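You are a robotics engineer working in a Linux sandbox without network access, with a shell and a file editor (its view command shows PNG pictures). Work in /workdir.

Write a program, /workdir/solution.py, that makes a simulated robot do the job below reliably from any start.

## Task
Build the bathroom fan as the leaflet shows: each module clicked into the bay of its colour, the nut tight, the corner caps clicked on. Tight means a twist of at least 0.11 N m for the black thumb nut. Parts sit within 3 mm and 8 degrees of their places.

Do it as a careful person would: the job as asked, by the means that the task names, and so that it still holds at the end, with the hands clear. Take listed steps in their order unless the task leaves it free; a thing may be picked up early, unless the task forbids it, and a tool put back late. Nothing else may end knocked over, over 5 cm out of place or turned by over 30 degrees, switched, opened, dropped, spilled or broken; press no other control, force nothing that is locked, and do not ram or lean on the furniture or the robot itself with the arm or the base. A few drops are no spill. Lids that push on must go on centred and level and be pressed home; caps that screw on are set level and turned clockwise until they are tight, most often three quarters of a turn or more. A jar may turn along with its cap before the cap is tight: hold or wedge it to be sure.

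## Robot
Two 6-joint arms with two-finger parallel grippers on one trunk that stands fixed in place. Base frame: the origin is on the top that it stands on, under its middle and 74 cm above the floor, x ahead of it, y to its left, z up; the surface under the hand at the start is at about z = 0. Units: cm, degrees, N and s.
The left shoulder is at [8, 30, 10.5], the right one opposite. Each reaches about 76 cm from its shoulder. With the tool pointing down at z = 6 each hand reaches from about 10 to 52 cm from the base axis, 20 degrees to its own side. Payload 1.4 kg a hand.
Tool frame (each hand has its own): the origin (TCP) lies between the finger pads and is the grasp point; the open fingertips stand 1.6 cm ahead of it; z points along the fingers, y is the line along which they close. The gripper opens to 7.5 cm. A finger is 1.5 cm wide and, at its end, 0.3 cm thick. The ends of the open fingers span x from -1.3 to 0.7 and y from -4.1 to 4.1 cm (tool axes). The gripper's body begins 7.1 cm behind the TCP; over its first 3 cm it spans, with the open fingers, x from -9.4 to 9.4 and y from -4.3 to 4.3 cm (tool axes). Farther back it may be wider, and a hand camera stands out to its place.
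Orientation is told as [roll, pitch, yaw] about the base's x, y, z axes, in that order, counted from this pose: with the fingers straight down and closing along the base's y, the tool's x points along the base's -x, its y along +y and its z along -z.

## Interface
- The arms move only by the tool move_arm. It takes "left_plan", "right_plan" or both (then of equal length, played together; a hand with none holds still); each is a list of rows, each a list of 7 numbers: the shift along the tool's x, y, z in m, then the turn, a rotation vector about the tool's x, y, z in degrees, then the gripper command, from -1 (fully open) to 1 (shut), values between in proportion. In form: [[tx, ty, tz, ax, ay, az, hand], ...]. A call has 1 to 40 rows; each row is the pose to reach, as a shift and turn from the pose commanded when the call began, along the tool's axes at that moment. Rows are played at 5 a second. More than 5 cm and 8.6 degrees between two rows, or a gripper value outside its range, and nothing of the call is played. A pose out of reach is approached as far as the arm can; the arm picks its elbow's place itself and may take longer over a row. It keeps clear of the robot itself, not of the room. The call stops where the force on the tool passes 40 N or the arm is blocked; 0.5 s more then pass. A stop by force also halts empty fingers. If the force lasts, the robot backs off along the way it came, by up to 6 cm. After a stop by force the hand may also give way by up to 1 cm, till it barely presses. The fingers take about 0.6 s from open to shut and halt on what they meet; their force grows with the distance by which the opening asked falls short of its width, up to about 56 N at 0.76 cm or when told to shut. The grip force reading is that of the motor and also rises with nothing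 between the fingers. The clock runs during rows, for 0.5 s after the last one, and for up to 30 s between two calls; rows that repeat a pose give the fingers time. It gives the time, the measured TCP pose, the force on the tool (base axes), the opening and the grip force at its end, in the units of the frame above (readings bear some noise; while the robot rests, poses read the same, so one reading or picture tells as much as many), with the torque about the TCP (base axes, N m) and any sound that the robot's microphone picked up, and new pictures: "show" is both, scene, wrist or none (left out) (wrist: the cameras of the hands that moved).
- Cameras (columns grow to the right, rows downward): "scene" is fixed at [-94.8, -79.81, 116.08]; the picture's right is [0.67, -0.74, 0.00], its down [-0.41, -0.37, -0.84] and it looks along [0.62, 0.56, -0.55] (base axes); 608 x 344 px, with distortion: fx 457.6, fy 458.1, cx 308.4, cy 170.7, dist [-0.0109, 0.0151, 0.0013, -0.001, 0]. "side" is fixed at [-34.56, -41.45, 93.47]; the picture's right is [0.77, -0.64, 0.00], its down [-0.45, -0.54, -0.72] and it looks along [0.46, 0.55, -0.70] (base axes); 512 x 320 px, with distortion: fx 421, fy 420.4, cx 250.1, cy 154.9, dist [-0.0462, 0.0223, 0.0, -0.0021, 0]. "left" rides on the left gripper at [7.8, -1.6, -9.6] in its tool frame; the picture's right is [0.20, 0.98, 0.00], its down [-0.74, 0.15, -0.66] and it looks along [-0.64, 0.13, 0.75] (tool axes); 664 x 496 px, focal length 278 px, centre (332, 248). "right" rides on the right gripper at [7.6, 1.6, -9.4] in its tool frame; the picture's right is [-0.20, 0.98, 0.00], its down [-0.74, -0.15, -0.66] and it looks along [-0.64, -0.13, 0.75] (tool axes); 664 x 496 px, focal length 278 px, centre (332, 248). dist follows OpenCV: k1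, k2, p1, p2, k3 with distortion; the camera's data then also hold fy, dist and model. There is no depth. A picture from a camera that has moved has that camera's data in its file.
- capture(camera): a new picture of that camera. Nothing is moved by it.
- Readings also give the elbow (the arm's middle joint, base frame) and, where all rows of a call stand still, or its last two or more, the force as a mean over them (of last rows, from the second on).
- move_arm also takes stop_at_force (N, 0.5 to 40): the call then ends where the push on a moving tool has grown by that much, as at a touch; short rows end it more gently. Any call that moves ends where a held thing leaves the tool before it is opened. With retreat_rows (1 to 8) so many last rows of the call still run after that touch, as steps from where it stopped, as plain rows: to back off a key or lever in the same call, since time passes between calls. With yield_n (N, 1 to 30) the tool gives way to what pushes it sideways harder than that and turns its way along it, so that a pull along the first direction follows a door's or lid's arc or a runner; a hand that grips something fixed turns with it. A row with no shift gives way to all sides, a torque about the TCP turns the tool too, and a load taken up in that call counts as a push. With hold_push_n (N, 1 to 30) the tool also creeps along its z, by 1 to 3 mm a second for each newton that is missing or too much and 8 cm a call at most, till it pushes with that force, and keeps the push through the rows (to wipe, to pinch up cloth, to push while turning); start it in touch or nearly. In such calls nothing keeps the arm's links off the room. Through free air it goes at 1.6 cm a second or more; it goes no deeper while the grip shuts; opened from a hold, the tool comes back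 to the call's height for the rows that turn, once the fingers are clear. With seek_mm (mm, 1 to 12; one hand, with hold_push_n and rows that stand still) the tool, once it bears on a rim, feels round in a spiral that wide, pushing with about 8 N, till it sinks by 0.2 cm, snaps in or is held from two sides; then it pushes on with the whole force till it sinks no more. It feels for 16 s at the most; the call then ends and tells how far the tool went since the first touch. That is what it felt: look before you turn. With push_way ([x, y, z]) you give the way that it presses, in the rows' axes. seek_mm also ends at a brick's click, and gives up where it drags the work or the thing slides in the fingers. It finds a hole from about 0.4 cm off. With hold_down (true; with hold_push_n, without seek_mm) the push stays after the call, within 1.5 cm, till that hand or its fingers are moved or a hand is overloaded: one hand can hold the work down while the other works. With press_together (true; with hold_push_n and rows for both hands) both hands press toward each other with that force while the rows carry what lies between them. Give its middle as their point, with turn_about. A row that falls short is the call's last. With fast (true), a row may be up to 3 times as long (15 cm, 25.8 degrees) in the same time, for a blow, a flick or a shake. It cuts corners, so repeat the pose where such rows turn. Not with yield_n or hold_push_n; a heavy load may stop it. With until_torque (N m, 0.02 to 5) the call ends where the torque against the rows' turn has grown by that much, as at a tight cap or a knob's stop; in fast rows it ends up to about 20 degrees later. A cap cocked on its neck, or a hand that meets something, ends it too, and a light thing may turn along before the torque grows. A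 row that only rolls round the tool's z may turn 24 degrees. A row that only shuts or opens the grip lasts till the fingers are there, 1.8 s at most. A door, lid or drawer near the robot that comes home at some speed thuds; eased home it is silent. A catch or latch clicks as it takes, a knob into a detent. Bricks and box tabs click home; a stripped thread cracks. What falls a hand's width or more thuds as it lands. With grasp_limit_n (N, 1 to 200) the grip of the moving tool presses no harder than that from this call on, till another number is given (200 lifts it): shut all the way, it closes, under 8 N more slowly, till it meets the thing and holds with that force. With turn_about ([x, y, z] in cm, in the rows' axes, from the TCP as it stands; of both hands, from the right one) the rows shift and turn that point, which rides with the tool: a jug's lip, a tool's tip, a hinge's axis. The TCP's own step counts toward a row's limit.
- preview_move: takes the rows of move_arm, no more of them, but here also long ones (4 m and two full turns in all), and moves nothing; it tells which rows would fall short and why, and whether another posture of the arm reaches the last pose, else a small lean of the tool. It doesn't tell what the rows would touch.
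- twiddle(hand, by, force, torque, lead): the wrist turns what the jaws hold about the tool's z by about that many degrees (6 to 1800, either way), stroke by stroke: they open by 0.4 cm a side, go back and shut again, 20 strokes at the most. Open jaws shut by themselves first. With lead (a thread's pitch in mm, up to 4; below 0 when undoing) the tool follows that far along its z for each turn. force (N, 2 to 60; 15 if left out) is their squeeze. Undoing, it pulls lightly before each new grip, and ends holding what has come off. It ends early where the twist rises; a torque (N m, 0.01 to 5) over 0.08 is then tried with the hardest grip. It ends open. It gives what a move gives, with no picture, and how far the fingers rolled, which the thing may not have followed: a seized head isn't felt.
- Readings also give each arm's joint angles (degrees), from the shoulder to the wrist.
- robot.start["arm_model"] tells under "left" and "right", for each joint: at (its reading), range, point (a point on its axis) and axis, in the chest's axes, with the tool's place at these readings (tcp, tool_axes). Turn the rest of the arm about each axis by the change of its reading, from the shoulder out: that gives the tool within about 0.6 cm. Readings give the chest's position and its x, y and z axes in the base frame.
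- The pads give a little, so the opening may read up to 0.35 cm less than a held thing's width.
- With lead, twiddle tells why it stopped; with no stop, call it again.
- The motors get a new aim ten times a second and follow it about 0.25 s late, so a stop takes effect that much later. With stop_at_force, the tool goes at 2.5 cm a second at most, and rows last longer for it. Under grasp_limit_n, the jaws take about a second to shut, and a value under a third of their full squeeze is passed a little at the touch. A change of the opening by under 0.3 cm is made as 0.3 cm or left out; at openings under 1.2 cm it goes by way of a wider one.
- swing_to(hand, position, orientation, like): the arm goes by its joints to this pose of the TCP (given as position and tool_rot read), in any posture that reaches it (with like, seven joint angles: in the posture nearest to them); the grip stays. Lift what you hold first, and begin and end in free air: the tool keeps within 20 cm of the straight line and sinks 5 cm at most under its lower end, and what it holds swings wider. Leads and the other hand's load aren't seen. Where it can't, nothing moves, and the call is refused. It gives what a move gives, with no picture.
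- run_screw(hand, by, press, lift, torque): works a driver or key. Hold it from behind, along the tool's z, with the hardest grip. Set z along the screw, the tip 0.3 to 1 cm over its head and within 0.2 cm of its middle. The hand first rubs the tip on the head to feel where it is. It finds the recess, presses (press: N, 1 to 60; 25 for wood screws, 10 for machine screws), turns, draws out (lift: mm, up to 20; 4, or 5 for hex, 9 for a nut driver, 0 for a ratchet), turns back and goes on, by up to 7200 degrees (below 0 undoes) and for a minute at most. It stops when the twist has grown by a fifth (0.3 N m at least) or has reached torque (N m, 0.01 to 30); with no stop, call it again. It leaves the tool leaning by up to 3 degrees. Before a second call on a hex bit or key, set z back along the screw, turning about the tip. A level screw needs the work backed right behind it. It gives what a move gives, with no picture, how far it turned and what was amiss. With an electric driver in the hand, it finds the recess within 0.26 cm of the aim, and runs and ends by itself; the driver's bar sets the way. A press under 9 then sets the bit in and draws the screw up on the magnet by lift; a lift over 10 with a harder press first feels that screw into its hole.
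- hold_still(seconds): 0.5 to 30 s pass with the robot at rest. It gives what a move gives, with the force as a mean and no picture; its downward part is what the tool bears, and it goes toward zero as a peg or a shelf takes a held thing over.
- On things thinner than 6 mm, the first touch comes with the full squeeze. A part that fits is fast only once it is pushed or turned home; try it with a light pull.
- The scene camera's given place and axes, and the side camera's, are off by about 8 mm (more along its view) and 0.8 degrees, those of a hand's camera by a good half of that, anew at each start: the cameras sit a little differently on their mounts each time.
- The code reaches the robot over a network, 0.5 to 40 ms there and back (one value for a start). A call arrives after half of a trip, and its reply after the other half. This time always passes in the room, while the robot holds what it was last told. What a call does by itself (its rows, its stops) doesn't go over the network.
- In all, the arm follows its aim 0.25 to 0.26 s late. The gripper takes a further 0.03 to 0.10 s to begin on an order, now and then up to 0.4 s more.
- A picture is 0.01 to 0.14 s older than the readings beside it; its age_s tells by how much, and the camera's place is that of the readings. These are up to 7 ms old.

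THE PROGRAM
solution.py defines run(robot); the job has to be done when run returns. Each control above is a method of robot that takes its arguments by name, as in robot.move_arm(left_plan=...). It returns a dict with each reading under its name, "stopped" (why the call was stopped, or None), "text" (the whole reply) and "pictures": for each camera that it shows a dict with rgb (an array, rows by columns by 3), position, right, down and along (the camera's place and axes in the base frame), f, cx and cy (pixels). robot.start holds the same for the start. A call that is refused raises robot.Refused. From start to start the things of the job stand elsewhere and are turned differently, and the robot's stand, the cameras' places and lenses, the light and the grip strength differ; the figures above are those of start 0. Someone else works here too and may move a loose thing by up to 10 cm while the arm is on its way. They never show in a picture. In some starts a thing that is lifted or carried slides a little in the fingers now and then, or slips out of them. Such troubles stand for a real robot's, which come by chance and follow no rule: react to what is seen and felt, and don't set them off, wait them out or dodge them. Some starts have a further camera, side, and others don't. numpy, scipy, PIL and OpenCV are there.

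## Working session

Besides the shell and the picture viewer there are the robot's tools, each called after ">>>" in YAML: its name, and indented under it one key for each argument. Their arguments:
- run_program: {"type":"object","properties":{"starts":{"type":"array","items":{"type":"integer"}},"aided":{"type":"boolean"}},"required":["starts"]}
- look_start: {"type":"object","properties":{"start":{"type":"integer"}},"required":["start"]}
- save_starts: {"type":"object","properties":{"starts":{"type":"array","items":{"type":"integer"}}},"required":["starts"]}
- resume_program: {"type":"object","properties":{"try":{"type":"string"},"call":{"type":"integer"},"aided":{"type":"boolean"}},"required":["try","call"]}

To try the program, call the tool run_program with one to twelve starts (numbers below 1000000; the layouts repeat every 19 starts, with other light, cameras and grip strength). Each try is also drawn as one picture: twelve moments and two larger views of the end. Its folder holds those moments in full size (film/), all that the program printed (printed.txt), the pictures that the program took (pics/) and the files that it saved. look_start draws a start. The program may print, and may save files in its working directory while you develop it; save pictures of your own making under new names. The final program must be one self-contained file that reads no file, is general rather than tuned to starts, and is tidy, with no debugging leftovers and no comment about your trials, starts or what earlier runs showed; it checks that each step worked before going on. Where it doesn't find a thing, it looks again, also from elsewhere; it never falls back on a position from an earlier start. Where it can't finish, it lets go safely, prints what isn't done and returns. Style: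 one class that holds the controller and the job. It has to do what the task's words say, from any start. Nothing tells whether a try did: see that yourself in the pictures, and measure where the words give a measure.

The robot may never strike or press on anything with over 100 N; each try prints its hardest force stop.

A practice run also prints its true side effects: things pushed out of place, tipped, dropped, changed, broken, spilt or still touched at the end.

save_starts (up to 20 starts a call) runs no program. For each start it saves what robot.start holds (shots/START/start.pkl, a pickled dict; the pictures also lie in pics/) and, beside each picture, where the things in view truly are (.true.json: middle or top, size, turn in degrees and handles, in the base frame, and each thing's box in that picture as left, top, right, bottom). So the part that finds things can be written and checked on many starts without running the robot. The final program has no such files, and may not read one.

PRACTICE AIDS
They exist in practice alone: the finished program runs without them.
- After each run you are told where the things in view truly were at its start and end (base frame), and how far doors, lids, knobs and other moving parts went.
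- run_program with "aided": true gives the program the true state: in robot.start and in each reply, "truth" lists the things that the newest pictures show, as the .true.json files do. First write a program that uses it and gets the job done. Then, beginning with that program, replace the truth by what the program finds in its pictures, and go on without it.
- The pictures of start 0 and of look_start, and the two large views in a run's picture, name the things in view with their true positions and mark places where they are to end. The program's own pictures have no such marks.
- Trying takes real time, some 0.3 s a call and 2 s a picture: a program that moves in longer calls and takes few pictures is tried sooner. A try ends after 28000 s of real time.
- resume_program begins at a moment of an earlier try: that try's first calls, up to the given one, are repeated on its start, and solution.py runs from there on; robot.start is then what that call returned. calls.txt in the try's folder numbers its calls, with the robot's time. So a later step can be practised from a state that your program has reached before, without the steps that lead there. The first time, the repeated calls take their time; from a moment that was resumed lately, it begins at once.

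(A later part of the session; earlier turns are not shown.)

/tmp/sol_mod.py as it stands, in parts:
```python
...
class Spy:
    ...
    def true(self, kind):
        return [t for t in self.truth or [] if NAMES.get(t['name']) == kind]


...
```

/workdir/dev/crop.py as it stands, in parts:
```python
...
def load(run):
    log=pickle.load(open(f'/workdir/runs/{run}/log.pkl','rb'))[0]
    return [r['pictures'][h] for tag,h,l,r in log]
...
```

```bash
cd /workdir && cat src/f_job.py
```

```text
    # ------------------------------------------------------------------ choosing grasps

    @staticmethod
    def grasps(kind):
        """The tool's poses in a part's own frame from which it can be gripped, their tilts and its widths."""
        shape = KINDS[kind]
        yaw, tilt = grid(np.arange(0, 360, 15 if shape.radius else 90), np.arange(-30, 41, 5))
        height = shape.nip + 0.55 * np.cos(np.radians(tilt)) + 0.65 * np.abs(np.sin(np.radians(tilt)))
        poses = shift(z=height) @ turn("z", yaw) @ turn("y", -tilt) @ FINGERS_DOWN @ shift(z=-1.0)
        return poses, tilt, 2 * shape.radius + 2 * np.abs(poses[:, :2, 1]) @ shape.half

    def awkwardness(self, arm, poses, width, heights, part):
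        """What it costs to work at these poses and so far above them; infinite where it can't be done."""
        postures = self.posture_for(arm, poses)
        leeway = np.min([self.leeway(arm, self.posture_for(arm, shift(z=z) @ poses)) for z in (0, *heights)], 0)
        cost = np.full(len(poses), np.inf)
        for opening in np.unique(width):
            ok = (leeway > 2.5) & (width == opening)
            if ok.any():
                room = self.clearance(arm, postures[ok], opening, [part])
                cost[ok] = (np.maximum(9 - leeway[ok], 0) * 0.6 + np.abs(postures[ok, 5]) / 90
                            + np.maximum(0.5 - room.fingers, 0) * 12 + np.maximum(1.5 - room.body, 0) * 5
                            + np.clip(2 - room.wary, 0, 12) * 0.7
                            + np.where((room.fingers < -0.05) | (room.body < 0.2), np.inf, 0))
        return cost

    def carries(self, arm, part, goal, folds):
        """The ways in which an arm can take a part from where it is to a goal, the best first."""
        shape = KINDS[part.kind]
        poses, tilts, widths = self.grasps(part.kind)
        picking = self.awkwardness(arm, part.pose @ poses, widths + 1.4, [1.5], part) + np.abs(tilts) / 6
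        picking += 0.5 * (widths - widths.min())
        usable = np.flatnonzero(np.isfinite(picking))
        ways = []
        for seat in goal @ turn("z", np.arange(folds) * 360 / folds) if len(usable) else []:
            rise = (shape.entry - shape.seat) * (goal[2, 3] > 0.5) + 0.6
            costs = picking[usable] + self.awkwardness(arm, seat @ poses[usable], widths[usable] + 0.8, [rise], part)
            ways += [Record(arm=arm, grasp=poses[k], width=widths[k], goal=seat, cost=cost)
                     for k, cost in zip(usable, costs) if np.isfinite(cost)]
        return sorted(ways, key=lambda way: way.cost)

    def above(self, arm, pose, height):
        """The pose raised by so much, and tilted forward if the arm can't get there otherwise."""
        raised = shift(z=height) @ pose
        sideways = turn("z", self.bearing(arm, pose[:3, 3]))[:3, 1]
        for tilt in range(0, 60, 2):
            result = twisted(raised, np.r_[0, 0, 0, -tilt * sideways])
            if self.leeway(arm, self.posture_for(arm, result)) > 2.5:
                return result
        raise self.Setback("a pose is out of reach")

    # ------------------------------------------------------------------ picking up

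    def sight_load(self, view, doubt):
        """Fits the held part's shape; "doubt" tells along and about the tool's axes how far it may have moved."""
        axes = np.kron(np.eye(2), view.tool[:3, :3]) * doubt
        return self.match(view, view.load.part, view.tool @ view.load.pose, axes @ axes.T) or Record(quality=0, count=0)

    def read_lettering(self, view):
        """Edge samples on the held part's lettering, which tell it from any background."""
        shape, pose = KINDS[view.load.part.kind], view.tool @ view.load.pose
        points = np.stack(grid(*[span(max(half - 0.2, 0), 0.06) for half in shape.half], [shape.top]), 1)
        points = points[self.unhidden(view.camera[:3, 3], carried(pose, points), self.screens(view, view.load.part), 0.2)]
        if len(points) < 2:
            return view.load.lettering
        shade = self.sample(view.image, self.pixels(view, carried(pose, points + 0.04 * np.r_[np.eye(2, 3), -np.eye(2, 3)][:, None]))).sum(2)
        angle = np.arctan2(shade[0] - shade[2], shade[3] - shade[1])
        edges = np.c_[points, np.cos(angle), np.sin(angle), 0 * angle, 1 + 0 * angle]
        offsets, contrast = self.edge_offsets(view, *self.projected(view, edges, pose), edges[:, 6], 1.5)
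        edges = edges[(np.abs(offsets) < 0.3) & (contrast > max(0.5 * contrast.max(), 25))]
        return edges[::1 + len(edges) // 50]

    def follow_part(self, arm, reply, part, slack):
        """Measures the part anew in a reply's picture."""
        fit = self.sight_part(self.view_of(arm, reply), part, slack)
        if fit is None:
            self.lose(part, part.pose)
            raise self.Setback(f"the {part.kind} part isn't where it was")
        self.place_part(part, fit)

    def pick(self, part, way):
        """Picks a part up in that way; gives False if the arm can't get there."""
        arm = way.arm
        hover = self.above(arm, part.pose @ way.grasp, self.headroom(part))
        reply = self.travel(arm, self.posture_for(arm, hover), then=[self.posture_for(arm, part.pose @ way.grasp)], look=True)
        if reply is None:
            return False
        self.follow_part(arm, reply, part, 0.4 + self.vagueness(arm))
        self.set_opening(arm, way.width + 1.6)
        self.glide(arm, shift(z=1.2) @ part.pose @ way.grasp)
        for _ in range(3):
            self.follow_part(arm, self.glide(arm, part.pose @ way.grasp, rocks=8, look=True), part, 0.3)
            miss = np.linalg.solve(part.pose @ way.grasp, self.tool(arm))[:3, 3]
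            if (np.abs(miss) < [0.15, 0.25, 0.15]).all():
                break
        held = np.linalg.solve(self.tool(arm), part.pose)
        held[:3, 3] -= [0, (held @ [0, 0, KINDS[part.kind].nip + 0.5, 1])[1], 0]
        self.grip(arm, Record(part=part, pose=held, width=way.width - 0.1, lettering=np.zeros((0, 7))))
        view = self.watch_load(arm, self.glide(arm, self.above(arm, self.tool(arm), 3.0), look=True),
                               [0.06, 0.08, 0.06, 0.7, 0.7, 2.5])
        arm.load.lettering = self.read_lettering(view)
        return True

    def grip(self, arm, load):
        """Shuts the fingers on a part, and opens them again if they meet anything else."""
        self.set_opening(arm, 0)
        if abs(arm.width - load.width) > 0.3:
            self.set_opening(arm, load.width + 1.4)
            raise self.Setback(f"the fingers didn't get hold of the {load.part.kind} part")
        arm.load, load.part.pose = load, None

    def watch_load(self, arm, reply, doubt=(0.03, 0.01, 0.03, 0.1, 0.3, 0.4)):
        """Makes sure that the part is in the fingers, follows it if it has slid there, and gives the view."""
        load, view = arm.load, self.view_of(arm, reply)
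        if abs(arm.width - load.width) > 0.35:
            raise self.Setback(f"the {load.part.kind} part isn't held as it should be")
        pitch = 3.0 if load.part.kind in ("motor", "grille") or len(load.lettering) else 0.8
        spin = 6.0 if KINDS[load.part.kind].radius else 1.0
        near, far = self.sight_load(view, doubt), self.sight_load(view, [0.25, 0.06, 0.3, 0.8, pitch, spin])
        fit = far if far.quality > 0.7 and far.count > near.count + 4 else near
        if fit.quality > 0.55:
            load.pose = np.linalg.solve(view.tool, fit.pose)
        return view

    def carry(self, arm, goal, height):
        """Brings the held part to so far above a pose."""
        hover = self.above(arm, goal @ np.linalg.inv(arm.load.pose), height)
        reply = self.travel(arm, self.posture_for(arm, hover), look=True)
        if reply is None:
            raise self.Setback("no clear way leads on")
        self.watch_load(arm, reply)

    def let_go(self, arm):
        """Opens the fingers round the held part while they still bear on it lightly."""
        load = arm.load
        self.push(arm, self.tool(arm), 2, rocks=0)
        load.part.pose, arm.load = self.tool(arm) @ load.pose, None
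        self.set_opening(arm, load.width + 1.0)

    def release(self, arm):
        """Lets go of the held part where it is, and lifts the hand off it."""
        part = arm.load.part
        self.let_go(arm)
        self.glide(arm, self.above(arm, self.tool(arm), self.headroom(part)))

    def set_down(self, arm, spot):
        self.carry(arm, spot, 2.5)
        self.glide(arm, shift(z=0.4) @ spot @ np.linalg.inv(arm.load.pose))
        self.bear(arm, spot, -0.1, 4)
        self.release(arm)

    def free_spots(self, part, arms):
        """Places on the table with room for a part, those that these arms reach best first."""
        points = np.dstack([CHART, 0 * self.table])[::3, ::3].reshape(-1, 3)
        size = np.hypot(*np.vstack([block_corners(block) for block in BLOCKS[part.kind]])[:, :2].T).max()
        room = np.minimum(self.on_chart(self.margins[0], points), self.block_distance(self.obstacles([part]), points)) - size
        cost = np.maximum(6 - room, 0) * 2 + sum(np.abs(np.linalg.norm(points - arm.base[:3, 3], axis=1) - 29) ** 2 / 20 for arm in arms)
        return [shift(*points[k]) for k in np.argsort(cost) if room[k] > 1.5]

    def fetch(self, part):
        """Picks a part up so that it can be put in, and gives the way; None if it was first moved to a better place."""
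        seat = self.housing.pose @ part.seat
        fitters = [arm for arm in self.arms_near(seat[:3, 3]) if np.linalg.norm((seat - arm.base)[:2, 3]) < 54]
        self.engage(fitters[0])
        ways = sorted((way for arm in fitters for way in self.carries(arm, part, seat, KINDS[part.kind].folds)[:6]),
                      key=lambda way: way.cost + 3 * (way.arm is not self.worker))
        if not ways or ways[0].cost > 9 and not part.moved:
            if self.relay(part, fitters, ways[0].cost - 3 if ways else np.inf):
                return None
        for way in ways:
            self.learn_arm(way.arm)
            self.engage(way.arm)
            if self.pick(part, way):
                return way
        if not self.relay(part, fitters, np.inf):
            raise self.Stuck(f"no arm can get the {part.kind} part to its place")
        return None

    def relay(self, part, fitters, dearest):
        """Moves a part to a spot from which it can be put in at less than that cost; tells whether it did."""
        for arm in self.arms_near(part.pose[:3, 3]):
            self.engage(arm)
            for spot in self.free_spots(part, [arm, fitters[0]])[:24:4]:
                for way in self.carries(arm, part, spot, 8)[:3]:
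                    if way.cost < dearest + 3 and self.pick(part, way):
                        self.set_down(arm, way.goal)
                        part.moved = True
                        return True
        return False

    @staticmethod
    def headroom(part):
        """How far the fingers have to rise from a part to be clear of it."""
        return max(4.0, max(block[-1] for block in BLOCKS[part.kind]) - KINDS[part.kind].nip + 0.6)

    # ------------------------------------------------------------------ putting in

    def push(self, arm, pose, force, rocks=6, circle=0.0, swivel=0.0, stride=0.35, look=False):
        """Bears straight down with about that force on what stops the tool at that pose.

        Meanwhile the tool rocks for so many rows, goes round in widening circles and swivels.
        """
        posture = self.posture_for(arm, pose)
        if self.leeway(arm, posture) < -3:
            raise self.Setback("a pose is out of reach")
        point = (pose @ arm.load.pose)[:3, 3] if arm.load else pose[:3, 3] + 1.5 * pose[:3, 2]
        jacobian = self.jacobian(arm, posture, point)
        forces = force + min(force, FRICTION) * (STIFFNESS > 20)
        goal = posture + arm.trim - np.degrees(np.degrees(jacobian[2]) / 100 * forces / STIFFNESS)
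        quiver, inverse = 0.6 * self.quiver(arm, posture, point), np.linalg.pinv(jacobian, rcond=1e-4)
        rows = [row + quiver * (-1) ** k * bool(rocks) for k, row in enumerate(self.in_rows(arm, [arm.command, goal], stride))]
        for k in range(rocks):
            radius, angle = circle * min(1, 0.3 + 1.2 * k / rocks), 2 * np.pi * k / 11
            twist = [radius * np.cos(angle), radius * np.sin(angle), 0, 0, 0, swivel * np.sin(k)]
            rows.append(goal + (quiver * (-1) ** k + inverse @ twist) * min(1, (rocks - k) / 6))
        return self.play(arm, self.within_limits(arm, np.array(rows + [goal])), look)

    def bear(self, arm, goal, height, force, **motion):
        """Pushes the held part down on what stops it so high over its goal, and tells how high it is then."""
        if self.push(arm, goal @ shift(z=height) @ np.linalg.inv(arm.load.pose), force, **motion)["halted"]:
            raise self.Setback("the hand was stopped")
        return np.linalg.solve(goal, self.tool(arm) @ arm.load.pose)[2, 3]

    def aim(self, view, seat):
        """A seat's pose as this view shows it, judged by the housing or by the grille on it."""
        mark = next((part for part in self.parts if part.kind == "grille" and part.fitted), self.housing)
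        doubt = self.doubt_about(view, self.housing, mark.pose) + np.diag([0.1, 0.1, 0.03, 0.2, 0.2, 0.6]) ** 2
        fit = self.match(view, mark, mark.pose, doubt)
        return (fit.pose if fit and fit.quality > 0.5 else mark.pose) @ np.linalg.solve(mark.seat, seat)

    def line_up(self, arm, seat, height):
        """Holds the part so high over its seat, and gives the seat's pose as it is seen from there."""
        target = self.housing.pose @ seat
        for attempt in range(5):
            lift = height + (1.0 if attempt == 0 else 0)
            reply = self.glide(arm, target @ shift(z=lift) @ np.linalg.inv(arm.load.pose), rocks=10, look=True)
            target = self.aim(self.watch_load(arm, reply), seat)
            miss = np.linalg.solve(target, self.tool(arm) @ arm.load.pose)
            if attempt and np.hypot(*miss[:2, 3]) < 0.09:
                break
        return target

    def feel_rim(self, arm, target, rim):
        """Touches the rim beside an opening, and so learns what a picture can't tell: how far off the part hangs."""
        load, beside = arm.load, target @ shift(0.5, 0.5)
        self.glide(arm, beside @ shift(z=rim + 0.5) @ np.linalg.inv(load.pose), rocks=6)
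        error = rim - 0.05 - self.bear(arm, beside, rim - 0.35, 2)
        ray = load.pose[:3, 3] - arm.mount[:3, 3]
        load.pose = shift(*ray * np.clip(error, -0.5, 0.5) / (ray @ load.pose[:3, 2])) @ load.pose
        self.glide(arm, shift(z=0.8) @ self.tool(arm))

    def work_in(self, arm, target, swivel):
        """Lowers the held part on its opening and stirs it till it sinks in; tells how high it is left."""
        shape = KINDS[arm.load.part.kind]
        rim = shape.entry - shape.seat
        sunk = rim - min(0.55, 0.6 * rim)
        height = self.bear(arm, target, rim - 0.35, 2)
        for circle in (0.25, 0.5):
            if height > sunk:
                height = self.bear(arm, target, rim - 0.2, 3.5, rocks=34, circle=circle, swivel=swivel * (0.5 + 2 * circle))
        last = rim - 0.3
        while last > height > 0.1:
            last, height = height - 0.1, self.bear(arm, target, max(height - 0.7, 0), 3.5, rocks=8, swivel=swivel / 3)
        return height

    def press_home(self, arm, target):
        """Presses ever harder on the held part till it clicks; if it doesn't, lets it settle and takes it anew."""
        load = arm.load
        for last_try in (False, True):
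            for force in (9, 14, 19, 24):
                if not self.clicked:
                    self.bear(arm, target, 0, force, rocks=8)
            if self.clicked or last_try:
                return
            self.let_go(arm)
            self.glide(arm, target @ shift(z=0.15) @ np.linalg.inv(load.pose), rocks=8)
            self.grip(arm, load)

    def press_top(self, arm, part, target, grasp):
        """Presses on the middle of a part with the lowest edge of the shut fingers till it clicks."""
        self.set_opening(arm, 0)
        tip = np.array([np.clip(-8 * grasp[2, 0], -0.5, 0.5), 0, 1.55])
        on_top = grasp.copy()
        on_top[:3, 3] = (target @ [0, 0, KINDS[part.kind].top + 0.1, 1])[:3] - grasp[:3, :3] @ tip
        self.glide(arm, shift(z=1.5) @ on_top)
        self.glide(arm, shift(z=0.4) @ on_top, rocks=10)
        for force in (4, 12, 19, 26, 33):
            if not self.clicked:
                self.push(arm, on_top, force)
        self.glide(arm, self.above(arm, on_top, 3.0))

    def put_in(self, arm, part):
        """Takes the held part to its seat, works it in, presses it home and lets go of it."""
        shape, self.clicked = KINDS[part.kind], False
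        rim = shape.entry - shape.seat
        self.carry(arm, self.housing.pose @ part.seat, rim + 3)
        if rim < 0.8:
            self.feel_rim(arm, self.housing.pose @ part.seat, rim)
        for attempt in range(3):
            target = self.line_up(arm, part.seat, rim + 0.35)
            if self.work_in(arm, target, shape.swivel * (1 + attempt / 2)) < 0.6 * rim or self.clicked:
                grasp = self.tool(arm)
                if shape.clicks:
                    self.press_home(arm, target)
                    break
                if self.bear(arm, target, 0, 8) < min(0.4, 0.4 * rim):
                    break
        else:
            raise self.Setback(f"the {part.kind} part doesn't go in")
        self.release(arm)
        part.fitted, part.pose = True, self.housing.pose @ part.seat
        for _ in range(2):
            if shape.clicks and not self.clicked:
                self.press_top(arm, part, target, grasp)
        if shape.clicks and not self.clicked:
            raise self.Stuck(f"the {part.kind} part doesn't click")

    # ------------------------------------------------------------------ the nut

    def stroke(self, arm, nut):
        """The longest run of the tool's poses, clockwise, in which the arm can grip the nut and turn it."""
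        poses, tilts, widths = self.grasps("nut")
        costs = self.awkwardness(arm, nut.pose @ shift(z=-0.3) @ poses, widths + 1.0, [0.6], nut)
        runs = []
        for tilt in np.unique(tilts):
            ring, fine = np.tile(poses[tilts == tilt], (2, 1, 1))[::-1], np.tile(costs[tilts == tilt] < 5, 2)[::-1]
            for first in range(len(ring) // 2):
                count = int(np.cumprod(fine[first:first + 14]).sum())
                runs.append((count - abs(tilt) / 4, ring[first:first + count]))
        return max(runs, key=lambda run: run[0] * (len(run[1]) > 2))[1]

    def tighten(self, arm, nut):
        """Turns the nut down stroke by stroke, till the twist has grown by enough."""
        stroke, twists, turned = self.stroke(arm, nut), [], 0
        if len(stroke) < 3:
            raise self.Stuck("the hand has no room to turn the nut")
        width, needed = 2 * KINDS["nut"].radius, (KINDS["nut"].seat - NUT_HOME) / NUT_PITCH * 360
        if not self.travel(arm, self.posture_for(arm, self.above(arm, nut.pose @ stroke[0], 2.5))):
            raise self.Setback("no clear way leads to the nut")
        while turned < 1.6 * needed:
            reply = self.glide(arm, nut.pose @ stroke[0], rocks=8, look=True)
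            place = self.aim(self.view_of(arm, reply), nut.seat)
            self.glide(arm, place @ stroke[0], rocks=6)
            self.set_opening(arm, 0)
            if abs(arm.width - width + 0.1) > 0.35:
                raise self.Stuck("the nut is no longer on the shaft")
            for angle in np.arange(10, 15 * len(stroke) - 14, 10):
                turned += 10
                nut.seat[2, 3] = max(nut.seat[2, 3] - NUT_PITCH / 36, NUT_HOME)
                reply = self.push(arm, place @ turn("z", -angle) @ stroke[0], 3, rocks=0, stride=2.0)
                twists.append(reply[arm.name + "_ft_torque"][2])
                self.note("twist", turned, twists[-1])
                tight = len(twists) > 10 and np.mean(twists[-2:]) > np.median(twists) + NUT_TORQUE
                if tight:
                    break
            self.push(arm, self.tool(arm), 0, rocks=0)
            self.set_opening(arm, width + 1.0)
            nut.pose = self.housing.pose @ nut.seat
            if tight:
                self.glide(arm, self.above(arm, self.tool(arm), 4.0))
                return
            back = [place @ turn("z", -step) @ stroke[0] for step in np.arange(angle, 0, -10)]
            self.play(arm, self.in_rows(arm, [arm.command, *self.posture_for(arm, np.array(back))]))
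        raise self.Stuck("the nut doesn't get tight")

    # ------------------------------------------------------------------ the job

    def recover(self):
        """Brings the working hand, empty and open, up into free air."""
        arm = self.worker
        load = arm.load
        if load and abs(arm.width - load.width) > 0.6 and arm.width < load.width:
            self.lose(load.part, self.tool(arm))
            arm.load = load = None
        self.glide(arm, self.above(arm, self.tool(arm), 4.0))
        if load:
            for spot in self.free_spots(load.part, [arm])[:40:2]:
                spots = spot @ turn("z", np.arange(0, 360, 30))
                costs = self.awkwardness(arm, spots @ np.linalg.inv(load.pose), np.full(len(spots), load.width + 1), [2.0], load.part)
                if np.isfinite(costs.min()):
                    self.set_down(arm, spots[np.argmin(costs)])
                    break

    def fit(self, part):
        """Finds a part, fetches it and puts it in, beginning anew after a setback."""
        for _ in range(8):
            try:
                if self.worker.load:
                    self.recover()
                if not self.locate([part], 40):
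                    raise self.Stuck(f"the {part.kind} part wasn't found")
                way = self.fetch(part)
                if way:
                    part.seat = upright(np.linalg.solve(self.housing.pose, way.goal))
                    self.put_in(way.arm, part)
                    if part.kind == "nut":
                        self.tighten(way.arm, part)
                    return
            except self.Setback as setback:
                print("Setback:", setback)
                if not self.worker.load:
                    self.recover()
        raise self.Stuck(f"the {part.kind} part couldn't be put in")

    def get_bearings(self):
        """Charts the table, finds the housing and the parts, and learns the arms' errors."""
        pictures = self.robot.start["pictures"]
        views = [self.fixed_view(pictures[name]) for name in ("scene", "side") if name in pictures]
        for view in views + [self.view_of(arm, self.robot.start) for arm in self.arms]:
            self.chart(view)
        for arm in self.arms:
            self.realign(arm, self.robot.start)
            self.tuck(arm)
        for name in ("scene", "side"):
            if name in pictures:
                views.append(self.fixed_view(self.robot.capture(camera=name)["pictures"][name]))
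                self.chart(views[-1])
        self.find_housing(views)
        self.learn_arm(self.worker)
        self.locate(self.parts, 40)

    def build(self):
        self.get_bearings()
        for part in self.parts:
            self.fit(part)
        self.tuck(self.worker)
```

```bash
cd /workdir && cat dev/aid.py dev/spy.py dev/main.py dev/job.py dev/go.sh dev/sum.py dev/load.py dev/ed.py dev/build.py; cat layouts.txt | head -80
```

```text
class Aided(FanBuilder):
    cheat = True

    def spot_parts(self, view):
        if not self.cheat:
            return super().spot_parts(view)
        leads = []
        for t in view.truth or []:
            kind = NAMES.get(t['name'])
            if kind in KINDS and t['foot_top_z'][0] < 0.5:
                h = self.robot.housing0
                pose = self.housing.pose @ np.linalg.inv(shift(*h['centre'][:2]) @ turn('z', h['yaw'])) @ shift(*t['centre'][:2])
                pose = shift(*pose[:2, 3])
                px = self.pixels(view, pose[None, :3, 3])
                if self.in_frame(view, px, 10).all() and self.sample(np.float32(view.clear), px)[0] > 0.9 and np.linalg.norm(pose[:3, 3] - view.camera[:3, 3]) < 48:
                    leads.append(Record(kind=kind, pose=pose, score=1.0, fitted=False))
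        return [l for l in leads if self.block_distance(self.obstacles(), l.pose[None, :3, 3])[0] > 0.3]

    def view_of(self, arm, reply):
        view = super().view_of(arm, reply)
        view.n = self.robot.n
        view.truth = reply.get('truth')
        jpg = cv2.imencode('.png', view.rgb.astype(np.uint8))[1]
        self.kept = getattr(self, 'kept', []) + [Record(**{**vars(view), 'image': None, 'rgb': None, 'png': jpg, 'load': view.load and Record(**vars(view.load)), 'survey': False})]
        return view

    def take_in(self, view):
        self.kept[-1].survey = True
        print('#%d survey %s' % (view.n, view.arm.name), view.posture.round(), 'cam', view.camera[:3, 3].round(), 'miss', [p.kind for p in self.parts if p.pose is None])
        super().take_in(view)

    def measure_fingers(self, view):
        fit = super().measure_fingers(view)
        if fit:
            print('#%d fingers q %.2f' % (view.n, fit.quality), view.arm.fingers[-1][0] if view.arm.fingers else None)
        return fit

    def match(self, view, thing, expected, doubt):
        fit = super().match(view, thing, expected, doubt)
        if fit:
            tw = twist_between(expected, fit.pose)
            print('#%d %s q%.2f n%d off %s %s' % (view.n, thing.kind, fit.quality, fit.count, ' '.join('%.2f' % x for x in tw[:3]), ' '.join('%.1f' % x for x in tw[3:])))
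        else:
            print('#%d %s q0.00 not in view' % (view.n, thing.kind))
        return fit

    def place_part(self, part, fit):
        new = part.pose is None
        super().place_part(part, fit)
        t = self.robot.true(part.kind)
        if new and t and self.robot.housing0:
            h = self.robot.housing0
            p = shift(*h['centre'][:2]) @ turn('z', h['yaw']) @ np.linalg.inv(self.housing.pose) @ part.pose
            t = min(t, key=lambda t: np.linalg.norm(p[:2, 3] - t['centre'][:2]))
            fold = 360 / KINDS[part.kind].folds
            print('   FOUND %s q%.2f err' % (part.kind, fit.quality), p[:2, 3] - t['centre'][:2], 'z %.2f' % p[2, 3], 'yaw err %.1f' % ((heading(p) - t['yaw'] + fold / 2) % fold - fold / 2) if fold > 40 else '')

    def push(self, arm, pose, force, rocks=6, **kw):
        kw['look'] = rocks > 0 and self.watch
        self.last_push = super().push(arm, pose, force, rocks, **kw)
        return self.last_push
    watch = False

    def bear(self, arm, goal, height, force, **motion):
        h = super().bear(arm, goal, height, force, **motion)
        t = self.robot.true(arm.load.part.kind)
        t = min(t, key=lambda t: np.linalg.norm(goal[:3, 3] - t['centre'])) if t else None
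        here = twist_between(np.eye(4), np.linalg.solve(goal, self.tool(arm) @ arm.load.pose))
        print('#%d   bear %s h%.2f F%d c%.1f -> Fz %.0f at' % (self.robot.n, arm.load.part.kind, height, force, motion.get('circle', 0), self.last_push[arm.name + '_force'][2]), here[:3], t and ('true h %.1f' % (t['foot_top_z'][0] - KINDS[arm.load.part.kind].seat), t['yaw'], t['tilt']))
        return h

    def pick(self, part, way):
        print('#%d ===== pick %s %s cost %.1f tilt %.0f w %.1f t=%.0f' % (self.robot.n, part.kind, way.arm.name, way.cost, 180 - slant(way.grasp), way.width, self.robot.clock), part.pose[:2, 3], '->', way.goal[:3, 3])
        return super().pick(part, way)

    def watch_load(self, arm, reply, *a):
        old = arm.load.pose
        view = super().watch_load(arm, reply, *a)
        tw = twist_between(old, arm.load.pose)
        if not a and (np.abs(tw[:3]).max() > 0.1 or np.abs(tw[3:]).max() > 2):
            print('#%d SLIDE %s' % (view.n, arm.load.part.kind), tw)
        return view

    def feel_rim(self, arm, target, rim):
        old = arm.load.pose
        super().feel_rim(arm, target, rim)
        print('#%d   rim correction' % self.robot.n, twist_between(old, arm.load.pose)[:3])

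    def dump(self, name='state.pkl'):
        d = {k: v for k, v in vars(self).items() if k != 'robot'}
        d['surveys'] = [Record(**{**vars(s), 'table': np.uint8(s.table), 'clear': None}) for s in self.surveys]
        pickle.dump(d, open(name, 'wb'))

    def note(self, *a):
        print('#%d' % self.robot.n, *a)
import pickle, time, traceback
np.set_printoptions(precision=2, suppress=True, linewidth=220)
NAMES = {'fan motor': 'motor', 'grey impeller': 'impeller', 'fan grille': 'grille', 'green timer module': 'green',
         'orange terminal block': 'orange', 'black capacitor': 'black', 'blue damp sensor': 'blue',
         'black thumb nut': 'nut', 'grey corner cap': 'cap', 'fan housing': 'housing'}


class Spy:
    def __init__(self, robot):
        self.robot, self.start, self.Refused, self.n = robot, robot.start, robot.Refused, 0
        self.log = [('start', {}, self.strip(robot.start))]
        self.truth, self.clock = robot.start.get('truth'), 0
        self.housing0 = (self.true('housing') or [None])[0]

    @staticmethod
    def strip(reply):
        out = dict(reply)
        out['pictures'] = {k: {a: b for a, b in p.items() if a != 'rgb'} for k, p in (reply.get('pictures') or {}).items()}
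        return out

    def __getattr__(self, name):
        def call(**kw):
            self.n += 1
            try:
                reply = getattr(self.robot, name)(**kw)
            except self.Refused as e:
                self.log.append((name, kw, str(e)))
                print('  #%d REFUSED %s %s' % (self.n, name, str(e)[:200]))
                raise
            self.log.append((name, kw, self.strip(reply)))
            self.clock = reply.get('clock', self.clock)
            if reply.get('truth'):
                self.truth = reply['truth']
                self.housing0 = self.housing0 or (self.true('housing') or [None])[0]
            extra = [l for l in reply['text'].splitlines() if not l.startswith(('clock', 'left_', 'right_', 'chest', 'picture', 'head pan', 'left joints allow', 'right joints allow'))]
            if name not in ('capture', 'preview_move') and any(l.strip() for l in extra) and self.chatty(extra):
                print('  #%d %s: %s' % (self.n, name, ' | '.join(extra)[:400]))
            return reply
        return call

    def chatty(self, extra):
        return True

    def save(self):
        pickle.dump(self.log, open('log.pkl', 'wb'))

    def true(self, kind):
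        return [t for t in self.truth or [] if NAMES.get(t['name']) == kind]
def run(robot):
    import contextlib, sys
    spy = Spy(robot)
    with open('dev.txt', 'w') as f, contextlib.redirect_stdout(f):
        try:
            b = Aided(spy)
            main(b, spy)
        except Exception:
            traceback.print_exc(file=sys.stdout)
    spy.save()
    b.dump()
    print(''.join(open('dev.txt').readlines()[-1:])[-200:])
def main(b, spy):
    try:
        b.build()
        print('DONE t=%.0f' % spy.clock)
    except b.Stuck as e:
        print('STUCK', e)
#!/bin/bash
cd /workdir; python3 dev/build.py spy aid main "$@"
#!/usr/bin/env python3
"""sum.py RUN: one line a part"""
import sys,glob,re
for d in sorted(glob.glob(f'/workdir/runs/{sys.argv[1]}*')):
    L=open(d+'/dev.txt').read().splitlines()
    out=[]; cur='survey:%d'%sum(' survey ' in l for l in L)
    for l in L:
        m=re.match(r'#(\d+) ===== pick (\w+) (\w)\w+ cost (\S+) tilt (\S+)',l)
        if m: out.append(cur); cur=f'#{m[1]} {m[2]}/{m[3]} c{m[4]} t{m[5]}:'
        elif 'bear' in l:
            m=re.search(r'F(\d+) c(\S+)',l); cur+='o' if float(m[2])>0 else 'P' if int(m[1])>=8 else '.'
        elif 'SLIDE' in l: cur+='~'
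        elif 'heard' in l or 'Setback' in l or 'STUCK' in l or 'DONE' in l or 'REFUSED' in l or 'Error' in l or 'move_arm:' in l:
            l=re.sub(r'\s+',' ',l.strip())
            cur+='!' if l.endswith('heard: snap') else ' ['+l.replace('move_arm: ','')[:int(sys.argv[2]) if len(sys.argv)>2 else 70]+'] '
    out.append(cur)
    print(d.split('/')[-1],' | '.join(out))
import sys,pickle,glob,numpy as np,importlib.util,types
sys.path.insert(0,'/workdir/dev')
def module(*dev):
    text='\n'.join(open(f).read() for f in sorted(glob.glob('/workdir/src/*.py')))
    for f in dev: text+='\n\n'+open(f'/workdir/dev/{f}.py').read()
    open('/tmp/sol_mod.py','w').write(text)
    spec=importlib.util.spec_from_file_location('sol_mod','/tmp/sol_mod.py'); m=importlib.util.module_from_spec(spec); sys.modules['sol_mod']=m; spec.loader.exec_module(m); return m
def state(m,run,cls='Aided'):
    b=object.__new__(getattr(m,cls)); vars(b).update(pickle.load(open(f'/workdir/runs/{run}/state.pkl','rb'))); return b
def log(run): return pickle.load(open(f'/workdir/runs/{run}/log.pkl','rb'))
def sub(path, old, new):
    path = '/workdir/' + path
    s = open(path).read(); assert s.count(old) == 1, (path, old[:70], s.count(old)); open(path, 'w').write(s.replace(old, new))
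def between(path, start, end, new):
    path = '/workdir/' + path
    s = open(path).read(); assert s.count(start) == 1, (path, start, s.count(start)); a = s.index(start)
    b = s.index(end, a + 1) if end else len(s)
    open(path, 'w').write(s[:a] + new + s[b:])
H, I, B, C, D, E, F = ('src/%s.py' % n for n in 'a_head a_init b_arm c_see d_chart e_find f_job'.split())
#!/usr/bin/env python3
"""build.py [dev file ...]: joins src/*.py (and the dev files) into solution.py"""
import sys,glob
parts=[open(f).read().rstrip('\n')+'\n' for f in sorted(glob.glob('/workdir/src/*.py'))]
text='\n'.join(parts)
for f in sys.argv[1:]: text+='\n\n'+open(f'/workdir/dev/{f}.py').read()
open('/workdir/solution.py','w').write(text)
compile(text,'solution.py','exec')
print(len(text.splitlines()),'lines')
== start 0 L [39.82, 29.51, 10.92] [-0.6, 0.7, 0.1] R [38.9, -22.14, 12.74] [-0.3, 0.1, 0.1] chest [-0.0, -0.01, 10.52] sh [6.0, 30.0, -4.09] [6.0, -30.0, -4.09]
   scene [-94.8  -79.81 116.08] (344, 608, 3) L 278.4 (496, 664, 3) R 278.4 [-34.56 -41.45  93.47]
     fan motor [15.5, 42.9, 3.6] [4.9, 4.2, 7.2] 175.0 0 
     grey impeller [20.5, 63.3, 1.2] [8.3, 8.6, 2.4] 104.0 0 
     fan grille [32.7, 47.2, 1.9] [16.0, 16.0, 3.8] -83.0 0 
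     green timer module [18.1, -9.2, 0.9] [4.2, 1.8, 1.7] -92.0 0 
     orange terminal block [30.6, 6.7, 0.9] [3.2, 1.8, 1.7] 16.0 0 
     black capacitor [11.6, 6.5, 0.9] [1.8, 2.9, 1.7] -110.0 0 
     blue damp sensor [29.2, -12.7, 0.9] [1.8, 2.4, 1.7] -71.0 0 
     black thumb nut [7.8, 16.1, 0.7] [2.2, 2.2, 1.4] 176.0 0 
     grey corner cap [18.1, 6.4, 0.7] [1.6, 1.6, 1.4] -106.0 0 
     grey corner cap [26.0, 1.7, 0.7] [1.6, 1.6, 1.4] 71.0 0 
     grey corner cap [30.5, 2.7, 0.7] [1.6, 1.6, 1.4] -82.0 0 
     grey corner cap [28.5, 11.9, 0.7] [1.6, 1.6, 1.4] 161.0 0 
     fan carton [52.0, -27.0, 8.5] [17.0, 11.0, 17.0] -99.0 0 
     fan housing [26.5, 25.0, 5.9] [16.0, 16.0, 9.8] -90.0 0 
     leaflet [57.6, 18.7, 13.3] [42.0, 19.3, 26.5] -103.0 0 
== start 1 L [39.44, 29.51, 12.05] [-0.5, 1.5, 0.2] R [38.81, -22.11, 12.61] [-0.3, 0.6, 0.2] chest [-0.01, -0.02, 10.51] sh [6.0, 30.0, -4.09] [6.0, -30.0, -4.09]
   scene [-10.3    4.6   62.07] (344, 608, 3) L 278.4 (496, 664, 3) R 278.4 False
     fan motor [12.3, 14.4, 3.6] [4.9, 4.2, 7.2] 134.0 0 
     grey impeller [22.3, 70.7, 1.2] [8.3, 8.6, 2.4] -177.0 0 
     fan grille [26.6, 51.1, 1.9] [16.0, 16.0, 3.8] -76.0 0 
     green timer module [42.0, 33.9, 0.9] [4.2, 1.8, 1.7] -145.0 0 
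     orange terminal block [32.8, 5.2, 0.9] [3.2, 1.8, 1.7] -164.0 0 
     black capacitor [39.6, 5.2, 0.9] [1.8, 2.9, 1.7] 2.0 0 
     blue damp sensor [0.5, 19.5, 0.9] [1.8, 2.4, 1.7] -130.0 0 
     black thumb nut [37.7, 12.1, 0.7] [2.2, 2.2, 1.4] 112.0 0 
     grey corner cap [39.8, 0.0, 0.7] [1.6, 1.6, 1.4] 98.0 0 
     grey corner cap [14.3, -1.0, 0.7] [1.6, 1.6, 1.4] 162.0 0 
     grey corner cap [25.8, 3.0, 0.7] [1.6, 1.6, 1.4] 105.0 0 
     grey corner cap [13.7, 8.1, 0.7] [1.6, 1.6, 1.4] 164.0 0 
     fan carton [52.0, -27.0, 8.5] [17.0, 11.0, 17.0] -99.0 0 
     fan housing [26.5, 25.0, 5.9] [16.0, 16.0, 9.8] -90.0 0 
     leaflet [58.7, 24.0, 13.3] [42.0, 19.3, 26.5] -96.0 0 
== start 2 L [39.58, 29.57, 11.95] [-0.4, 1.3, 0.1] R [38.79, -22.12, 12.55] [-0.3, 0.9, 0.2] chest [-0.01, 0.01, 10.51] sh [6.0, 30.0, -4.09] [6.0, -30.0, -4.09]
   scene [-8.92  3.   62.46] (344, 608, 3) L 278.4 (496, 664, 3) R 278.4 [  29.3  -127.37   58.51]
     fan motor [15.8, 53.5, 3.6] [4.9, 4.2, 7.2] -52.0 0 
     grey impeller [31.3, 62.2, 1.2] [8.3, 8.6, 2.4] 151.0 0 
     fan grille [31.7, 46.1, 1.9] [16.0, 16.0, 3.8] -92.0 0 
     green timer module [12.1, 13.5, 0.9] [4.2, 1.8, 1.7] -39.0 0 
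     orange terminal block [22.6, -14.6, 0.9] [3.2, 1.8, 1.7] 123.0 0 
     black capacitor [28.3, 8.7, 0.9] [1.8, 2.9, 1.7] 29.0 0 
     blue damp sensor [37.8, -8.2, 0.9] [1.8, 2.4, 1.7] -156.0 0 
     black thumb nut [20.9, 0.3, 0.7] [2.2, 2.2, 1.4] 5.0 0 
     grey corner cap [41.8, 23.7, 0.7] [1.6, 1.6, 1.4] 30.0 0 
     grey corner cap [33.7, 13.4, 0.7] [1.6, 1.6, 1.4] -75.0 0 
     grey corner cap [12.3, 26.0, 0.7] [1.6, 1.6, 1.4] -25.0 0 
     grey corner cap [37.7, 11.3, 0.7] [1.6, 1.6, 1.4] -82.0 0 
     fan carton [52.0, -27.0, 8.5] [17.0, 11.0, 17.0] -99.0 0 
     fan housing [26.5, 25.0, 5.9] [16.0, 16.0, 9.8] -90.0 0 
     leaflet [56.8, 24.8, 13.3] [42.0, 19.3, 26.5] -87.0 0 
== start 3 L [39.83, 29.57, 12.94] [-0.3, 0.6, 0.2] R [38.82, -22.22, 12.99] [-0.5, -0.6, 0.3] chest [-0.02, 0.01, 10.49] sh [6.0, 30.0, -4.09] [6.0, -30.0, -4.09]
   scene [-9.32  1.45 61.62] (344, 608, 3) L 278.4 (496, 664, 3) R 278.4 False
     grey impeller [23.3, 57.9, 1.2] [8.3, 8.6, 2.4] 55.0 0 
     fan grille [40.6, 49.0, 1.9] [16.0, 16.0, 3.8] -6.0 0 
     green timer module [23.8, 8.9, 0.9] [4.2, 1.8, 1.7] 21.0 0 
     orange terminal block [38.2, 4.2, 0.9] [3.2, 1.8, 1.7] 93.0 0 
     black capacitor [42.5, 18.5, 0.9] [1.8, 2.9, 1.7] -95.0 0 
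     blue damp sensor [21.4, 1.0, 0.9] [1.8, 2.4, 1.7] 27.0 0 
     black thumb nut [37.1, 11.7, 0.7] [2.2, 2.2, 1.4] 70.0 0 
     grey corner cap [39.8, -12.5, 0.7] [1.6, 1.6, 1.4] 24.0 0 
     grey corner cap [38.7, 22.6, 0.7] [1.6, 1.6, 1.4] 89.0 0 
     grey corner cap [36.4, -8.7, 0.7] [1.6, 1.6, 1.4] 159.0 0 
     grey corner cap [27.3, -6.8, 0.7] [1.6, 1.6, 1.4] 41.0 0 
     fan carton [52.0, -26.9, 8.5] [17.0, 11.0, 17.0] -99.0 0 
     fan housing [26.5, 25.0, 5.9] [16.0, 16.0, 9.8] -90.0 0 
     leaflet [62.0, 27.1, 13.3] [42.0, 19.3, 26.5] -90.0 0 
== start 4 L [39.81, 29.49, 12.21] [-0.6, 0.8, 0.0] R [38.99, -22.24, 12.77] [-0.4, -0.1, 0.0] chest [-0.0, -0.02, 10.51] sh [6.0, 30.0, -4.09] [6.0, -30.0, -4.09]
   scene [-9.32  2.67 61.96] (344, 608, 3) L 278.4 (496, 664, 3) R 278.4 False
     fan motor [26.0, 62.7, 3.6] [4.9, 4.2, 7.2] 150.0 0 
     grey impeller [14.8, 56.6, 1.2] [8.3, 8.6, 2.4] -118.0 0 
     fan grille [37.6, 46.5, 1.9] [16.0, 16.0, 3.8] 48.0 0 
     green timer module [13.4, 21.5, 0.9] [4.2, 1.8, 1.7] 39.0 0 
     orange terminal block [13.5, -13.2, 0.9] [3.2, 1.8, 1.7] 91.0 0 
     black capacitor [14.9, 12.2, 0.9] [1.8, 2.9, 1.7] -15.0 0 
     blue damp sensor [6.0, 10.8, 0.9] [1.8, 2.4, 1.7] 47.0 0 
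     black thumb nut [22.9, 11.7, 0.7] [2.2, 2.2, 1.4] 54.0 0 
     grey corner cap [44.5, 23.6, 0.7] [1.6, 1.6, 1.4] 56.0 0 
     grey corner cap [39.8, 26.8, 0.7] [1.6, 1.6, 1.4] 14.0 0 
     grey corner cap [35.9, 8.6, 0.7] [1.6, 1.6, 1.4] 48.0 0 
```

```bash
cd /workdir && mkdir -p /tmp/x && cat > dev/lay.py <<'EOF'
import json,glob,pickle,numpy as np
NAMES = {'fan motor': 'motor', 'grey impeller': 'impeller', 'fan grille': 'grille', 'green timer module': 'green',
         'orange terminal block': 'orange', 'black capacitor': 'black', 'blue damp sensor': 'blue',
         'black thumb nut': 'nut', 'grey corner cap': 'cap', 'fan housing': 'housing'}
def truth(n):
    things={}
    for f in glob.glob(f'/workdir/shots/{n}/**/*.true.json',recursive=True):
        d=json.load(open(f))
        d=d if isinstance(d,list) else d.get('things',d)
        for t in d: things[(t['name'],tuple(np.round(t['centre'][:2])))]=t
    return list(things.values())
if __name__=='__main__':
    for n in range(19):
        print(n,' '.join('%s(%.0f,%.0f)'%(NAMES.get(t['name'],t['name'][-7:]),*t['centre'][:2]) for t in sorted(truth(n),key=lambda t:t['name'])))
EOF
python3 dev/lay.py; ls shots/0 shots/0/*; ls runs | tail -8
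```

```text
0 black(12,6) nut(8,16) blue(29,-13)  carton(52,-27) grille(33,47) housing(26,25) motor(16,43) green(18,-9) cap(18,6) cap(26,2) cap(30,3) cap(28,12) impeller(20,63) leaflet(58,19) orange(31,7)
1 black(40,5) nut(38,12) blue(0,20)  carton(52,-27) grille(27,51) housing(26,25) motor(12,14) green(42,34) cap(40,0) cap(14,-1) cap(26,3) cap(14,8) impeller(22,71) leaflet(59,24) orange(33,5)
2 black(28,9) nut(21,0) blue(38,-8)  carton(52,-27) grille(32,46) housing(26,25) motor(16,54) green(12,14) cap(42,24) cap(34,13) cap(12,26) cap(38,11) impeller(31,62) leaflet(57,25) orange(23,-15)
3 black(42,18) nut(37,12) blue(21,1)  carton(52,-27) grille(41,49) housing(26,25) green(24,9) cap(40,-12) cap(39,23) cap(36,-9) cap(27,-7) impeller(23,58) leaflet(62,27) orange(38,4)
4 black(15,12) nut(23,12) blue(6,11)  carton(52,-27) grille(38,46) housing(26,25) motor(26,63) green(13,22) cap(44,24) cap(40,27) cap(36,9) cap(29,3) impeller(15,57) leaflet(61,23) orange(14,-13)
5 black(48,5) nut(12,12) blue(4,13) grille(58,-10) housing(35,4) motor(42,18) green(21,14) cap(4,-8) cap(40,-9) cap(22,1) cap(16,24) impeller(58,12) leaflet(37,-35) orange(30,-16)
6 black(19,3) nut(23,9) blue(29,-10)  carton(52,-27) grille(31,46) housing(26,25) motor(47,57) green(27,4) cap(34,5) cap(40,13) cap(33,-4) cap(14,8) impeller(13,70) leaflet(57,15) orange(40,-2)
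7 black(21,4) nut(28,3) blue(24,10)  carton(52,-27) grille(36,49) housing(26,25) motor(35,64) green(38,1) cap(39,-4) cap(35,38) cap(34,-1) cap(25,-6) impeller(14,46) leaflet(57,37) orange(43,32)
8 black(25,8) nut(42,10) blue(35,10)  carton(52,-27) grille(34,46) housing(26,25) motor(16,53) green(42,30) cap(41,-2) cap(45,-1) cap(2,13) cap(28,-4) impeller(22,66) leaflet(56,25) orange(43,16)
9 black(33,-16) nut(12,-34) blue(12,-21) grille(33,-52) housing(27,-29) motor(53,-36) green(21,-13) cap(26,-15) cap(15,-15) cap(24,-9) cap(30,-7) impeller(55,-63) leaflet(1,-53) orange(39,-18)
10 black(29,10) nut(36,12) blue(20,6)  carton(52,-27) grille(33,46) housing(26,25) motor(40,26) green(39,17) cap(11,4) cap(20,-14) cap(44,-10) cap(48,6) impeller(13,60) leaflet(62,34) orange(38,-1)
11 black(31,-10) nut(24,21) blue(2,9) grille(59,-5) housing(35,4) motor(44,19) green(37,16) cap(41,-11) cap(17,-17) cap(26,-13) cap(16,20) impeller(51,17) orange(8,-3)
12 black(41,29) nut(40,22) blue(29,8)  carton(52,-27) grille(34,47) housing(26,25) motor(3,43) green(28,3) cap(37,12) cap(39,5) cap(21,-3) cap(36,-2) impeller(21,66) leaflet(57,27) orange(30,-3)
13 black(40,23) nut(7,14) blue(36,8)  carton(52,-27) grille(35,48) housing(26,25) motor(18,47) green(17,-10) cap(29,11) cap(39,-16) cap(12,-3) cap(22,6) impeller(31,65) leaflet(62,13) orange(23,11)
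14 black(26,4) nut(44,8) blue(23,-2)  carton(52,-27) grille(37,50) housing(26,25) motor(22,63) green(45,20) cap(14,19) cap(32,-0) cap(39,6) cap(41,27) impeller(13,54) leaflet(61,25) orange(31,12)
15 black(9,18) nut(23,-2) blue(33,10)  carton(52,-27) grille(34,48) housing(26,25) motor(16,47) green(30,-4) cap(16,24) cap(32,6) cap(24,11) cap(23,2) impeller(25,68) leaflet(59,23) orange(45,-6)
16 nut(13,13) blue(28,6)  carton(52,-27) grille(41,47) housing(26,25) motor(43,25) green(47,10) cap(16,-10) cap(23,9) cap(40,17) cap(48,4) impeller(20,51) leaflet(63,19) orange(19,1)
17 black(12,23) nut(25,-13) blue(42,25)  carton(52,-27) grille(27,48) housing(26,25) motor(14,46) green(20,-13) cap(31,-11) cap(42,34) cap(42,20) cap(25,6) impeller(21,67) leaflet(59,30) orange(16,5)
18 black(12,-1) nut(42,23) blue(17,-6)  carton(52,-27) grille(40,52) housing(26,25) motor(42,32) green(33,-5) cap(37,13) cap(30,10) cap(26,5) cap(39,-11) impeller(13,56) leaflet(58,15) orange(28,1)
shots/0/start.pkl

shots/0:
pics
start.pkl

shots/0/pics:
000_left.json
000_left.png
000_left.true.json
000_right.json
000_right.png
000_right.true.json
000_scene.json
000_scene.png
000_scene.true.json
000_side.json
000_side.png
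000_side.true.json
020_start0
021_start0
022_start1
022_start2
022_start3
022_start5
023_start1
024_start0
```

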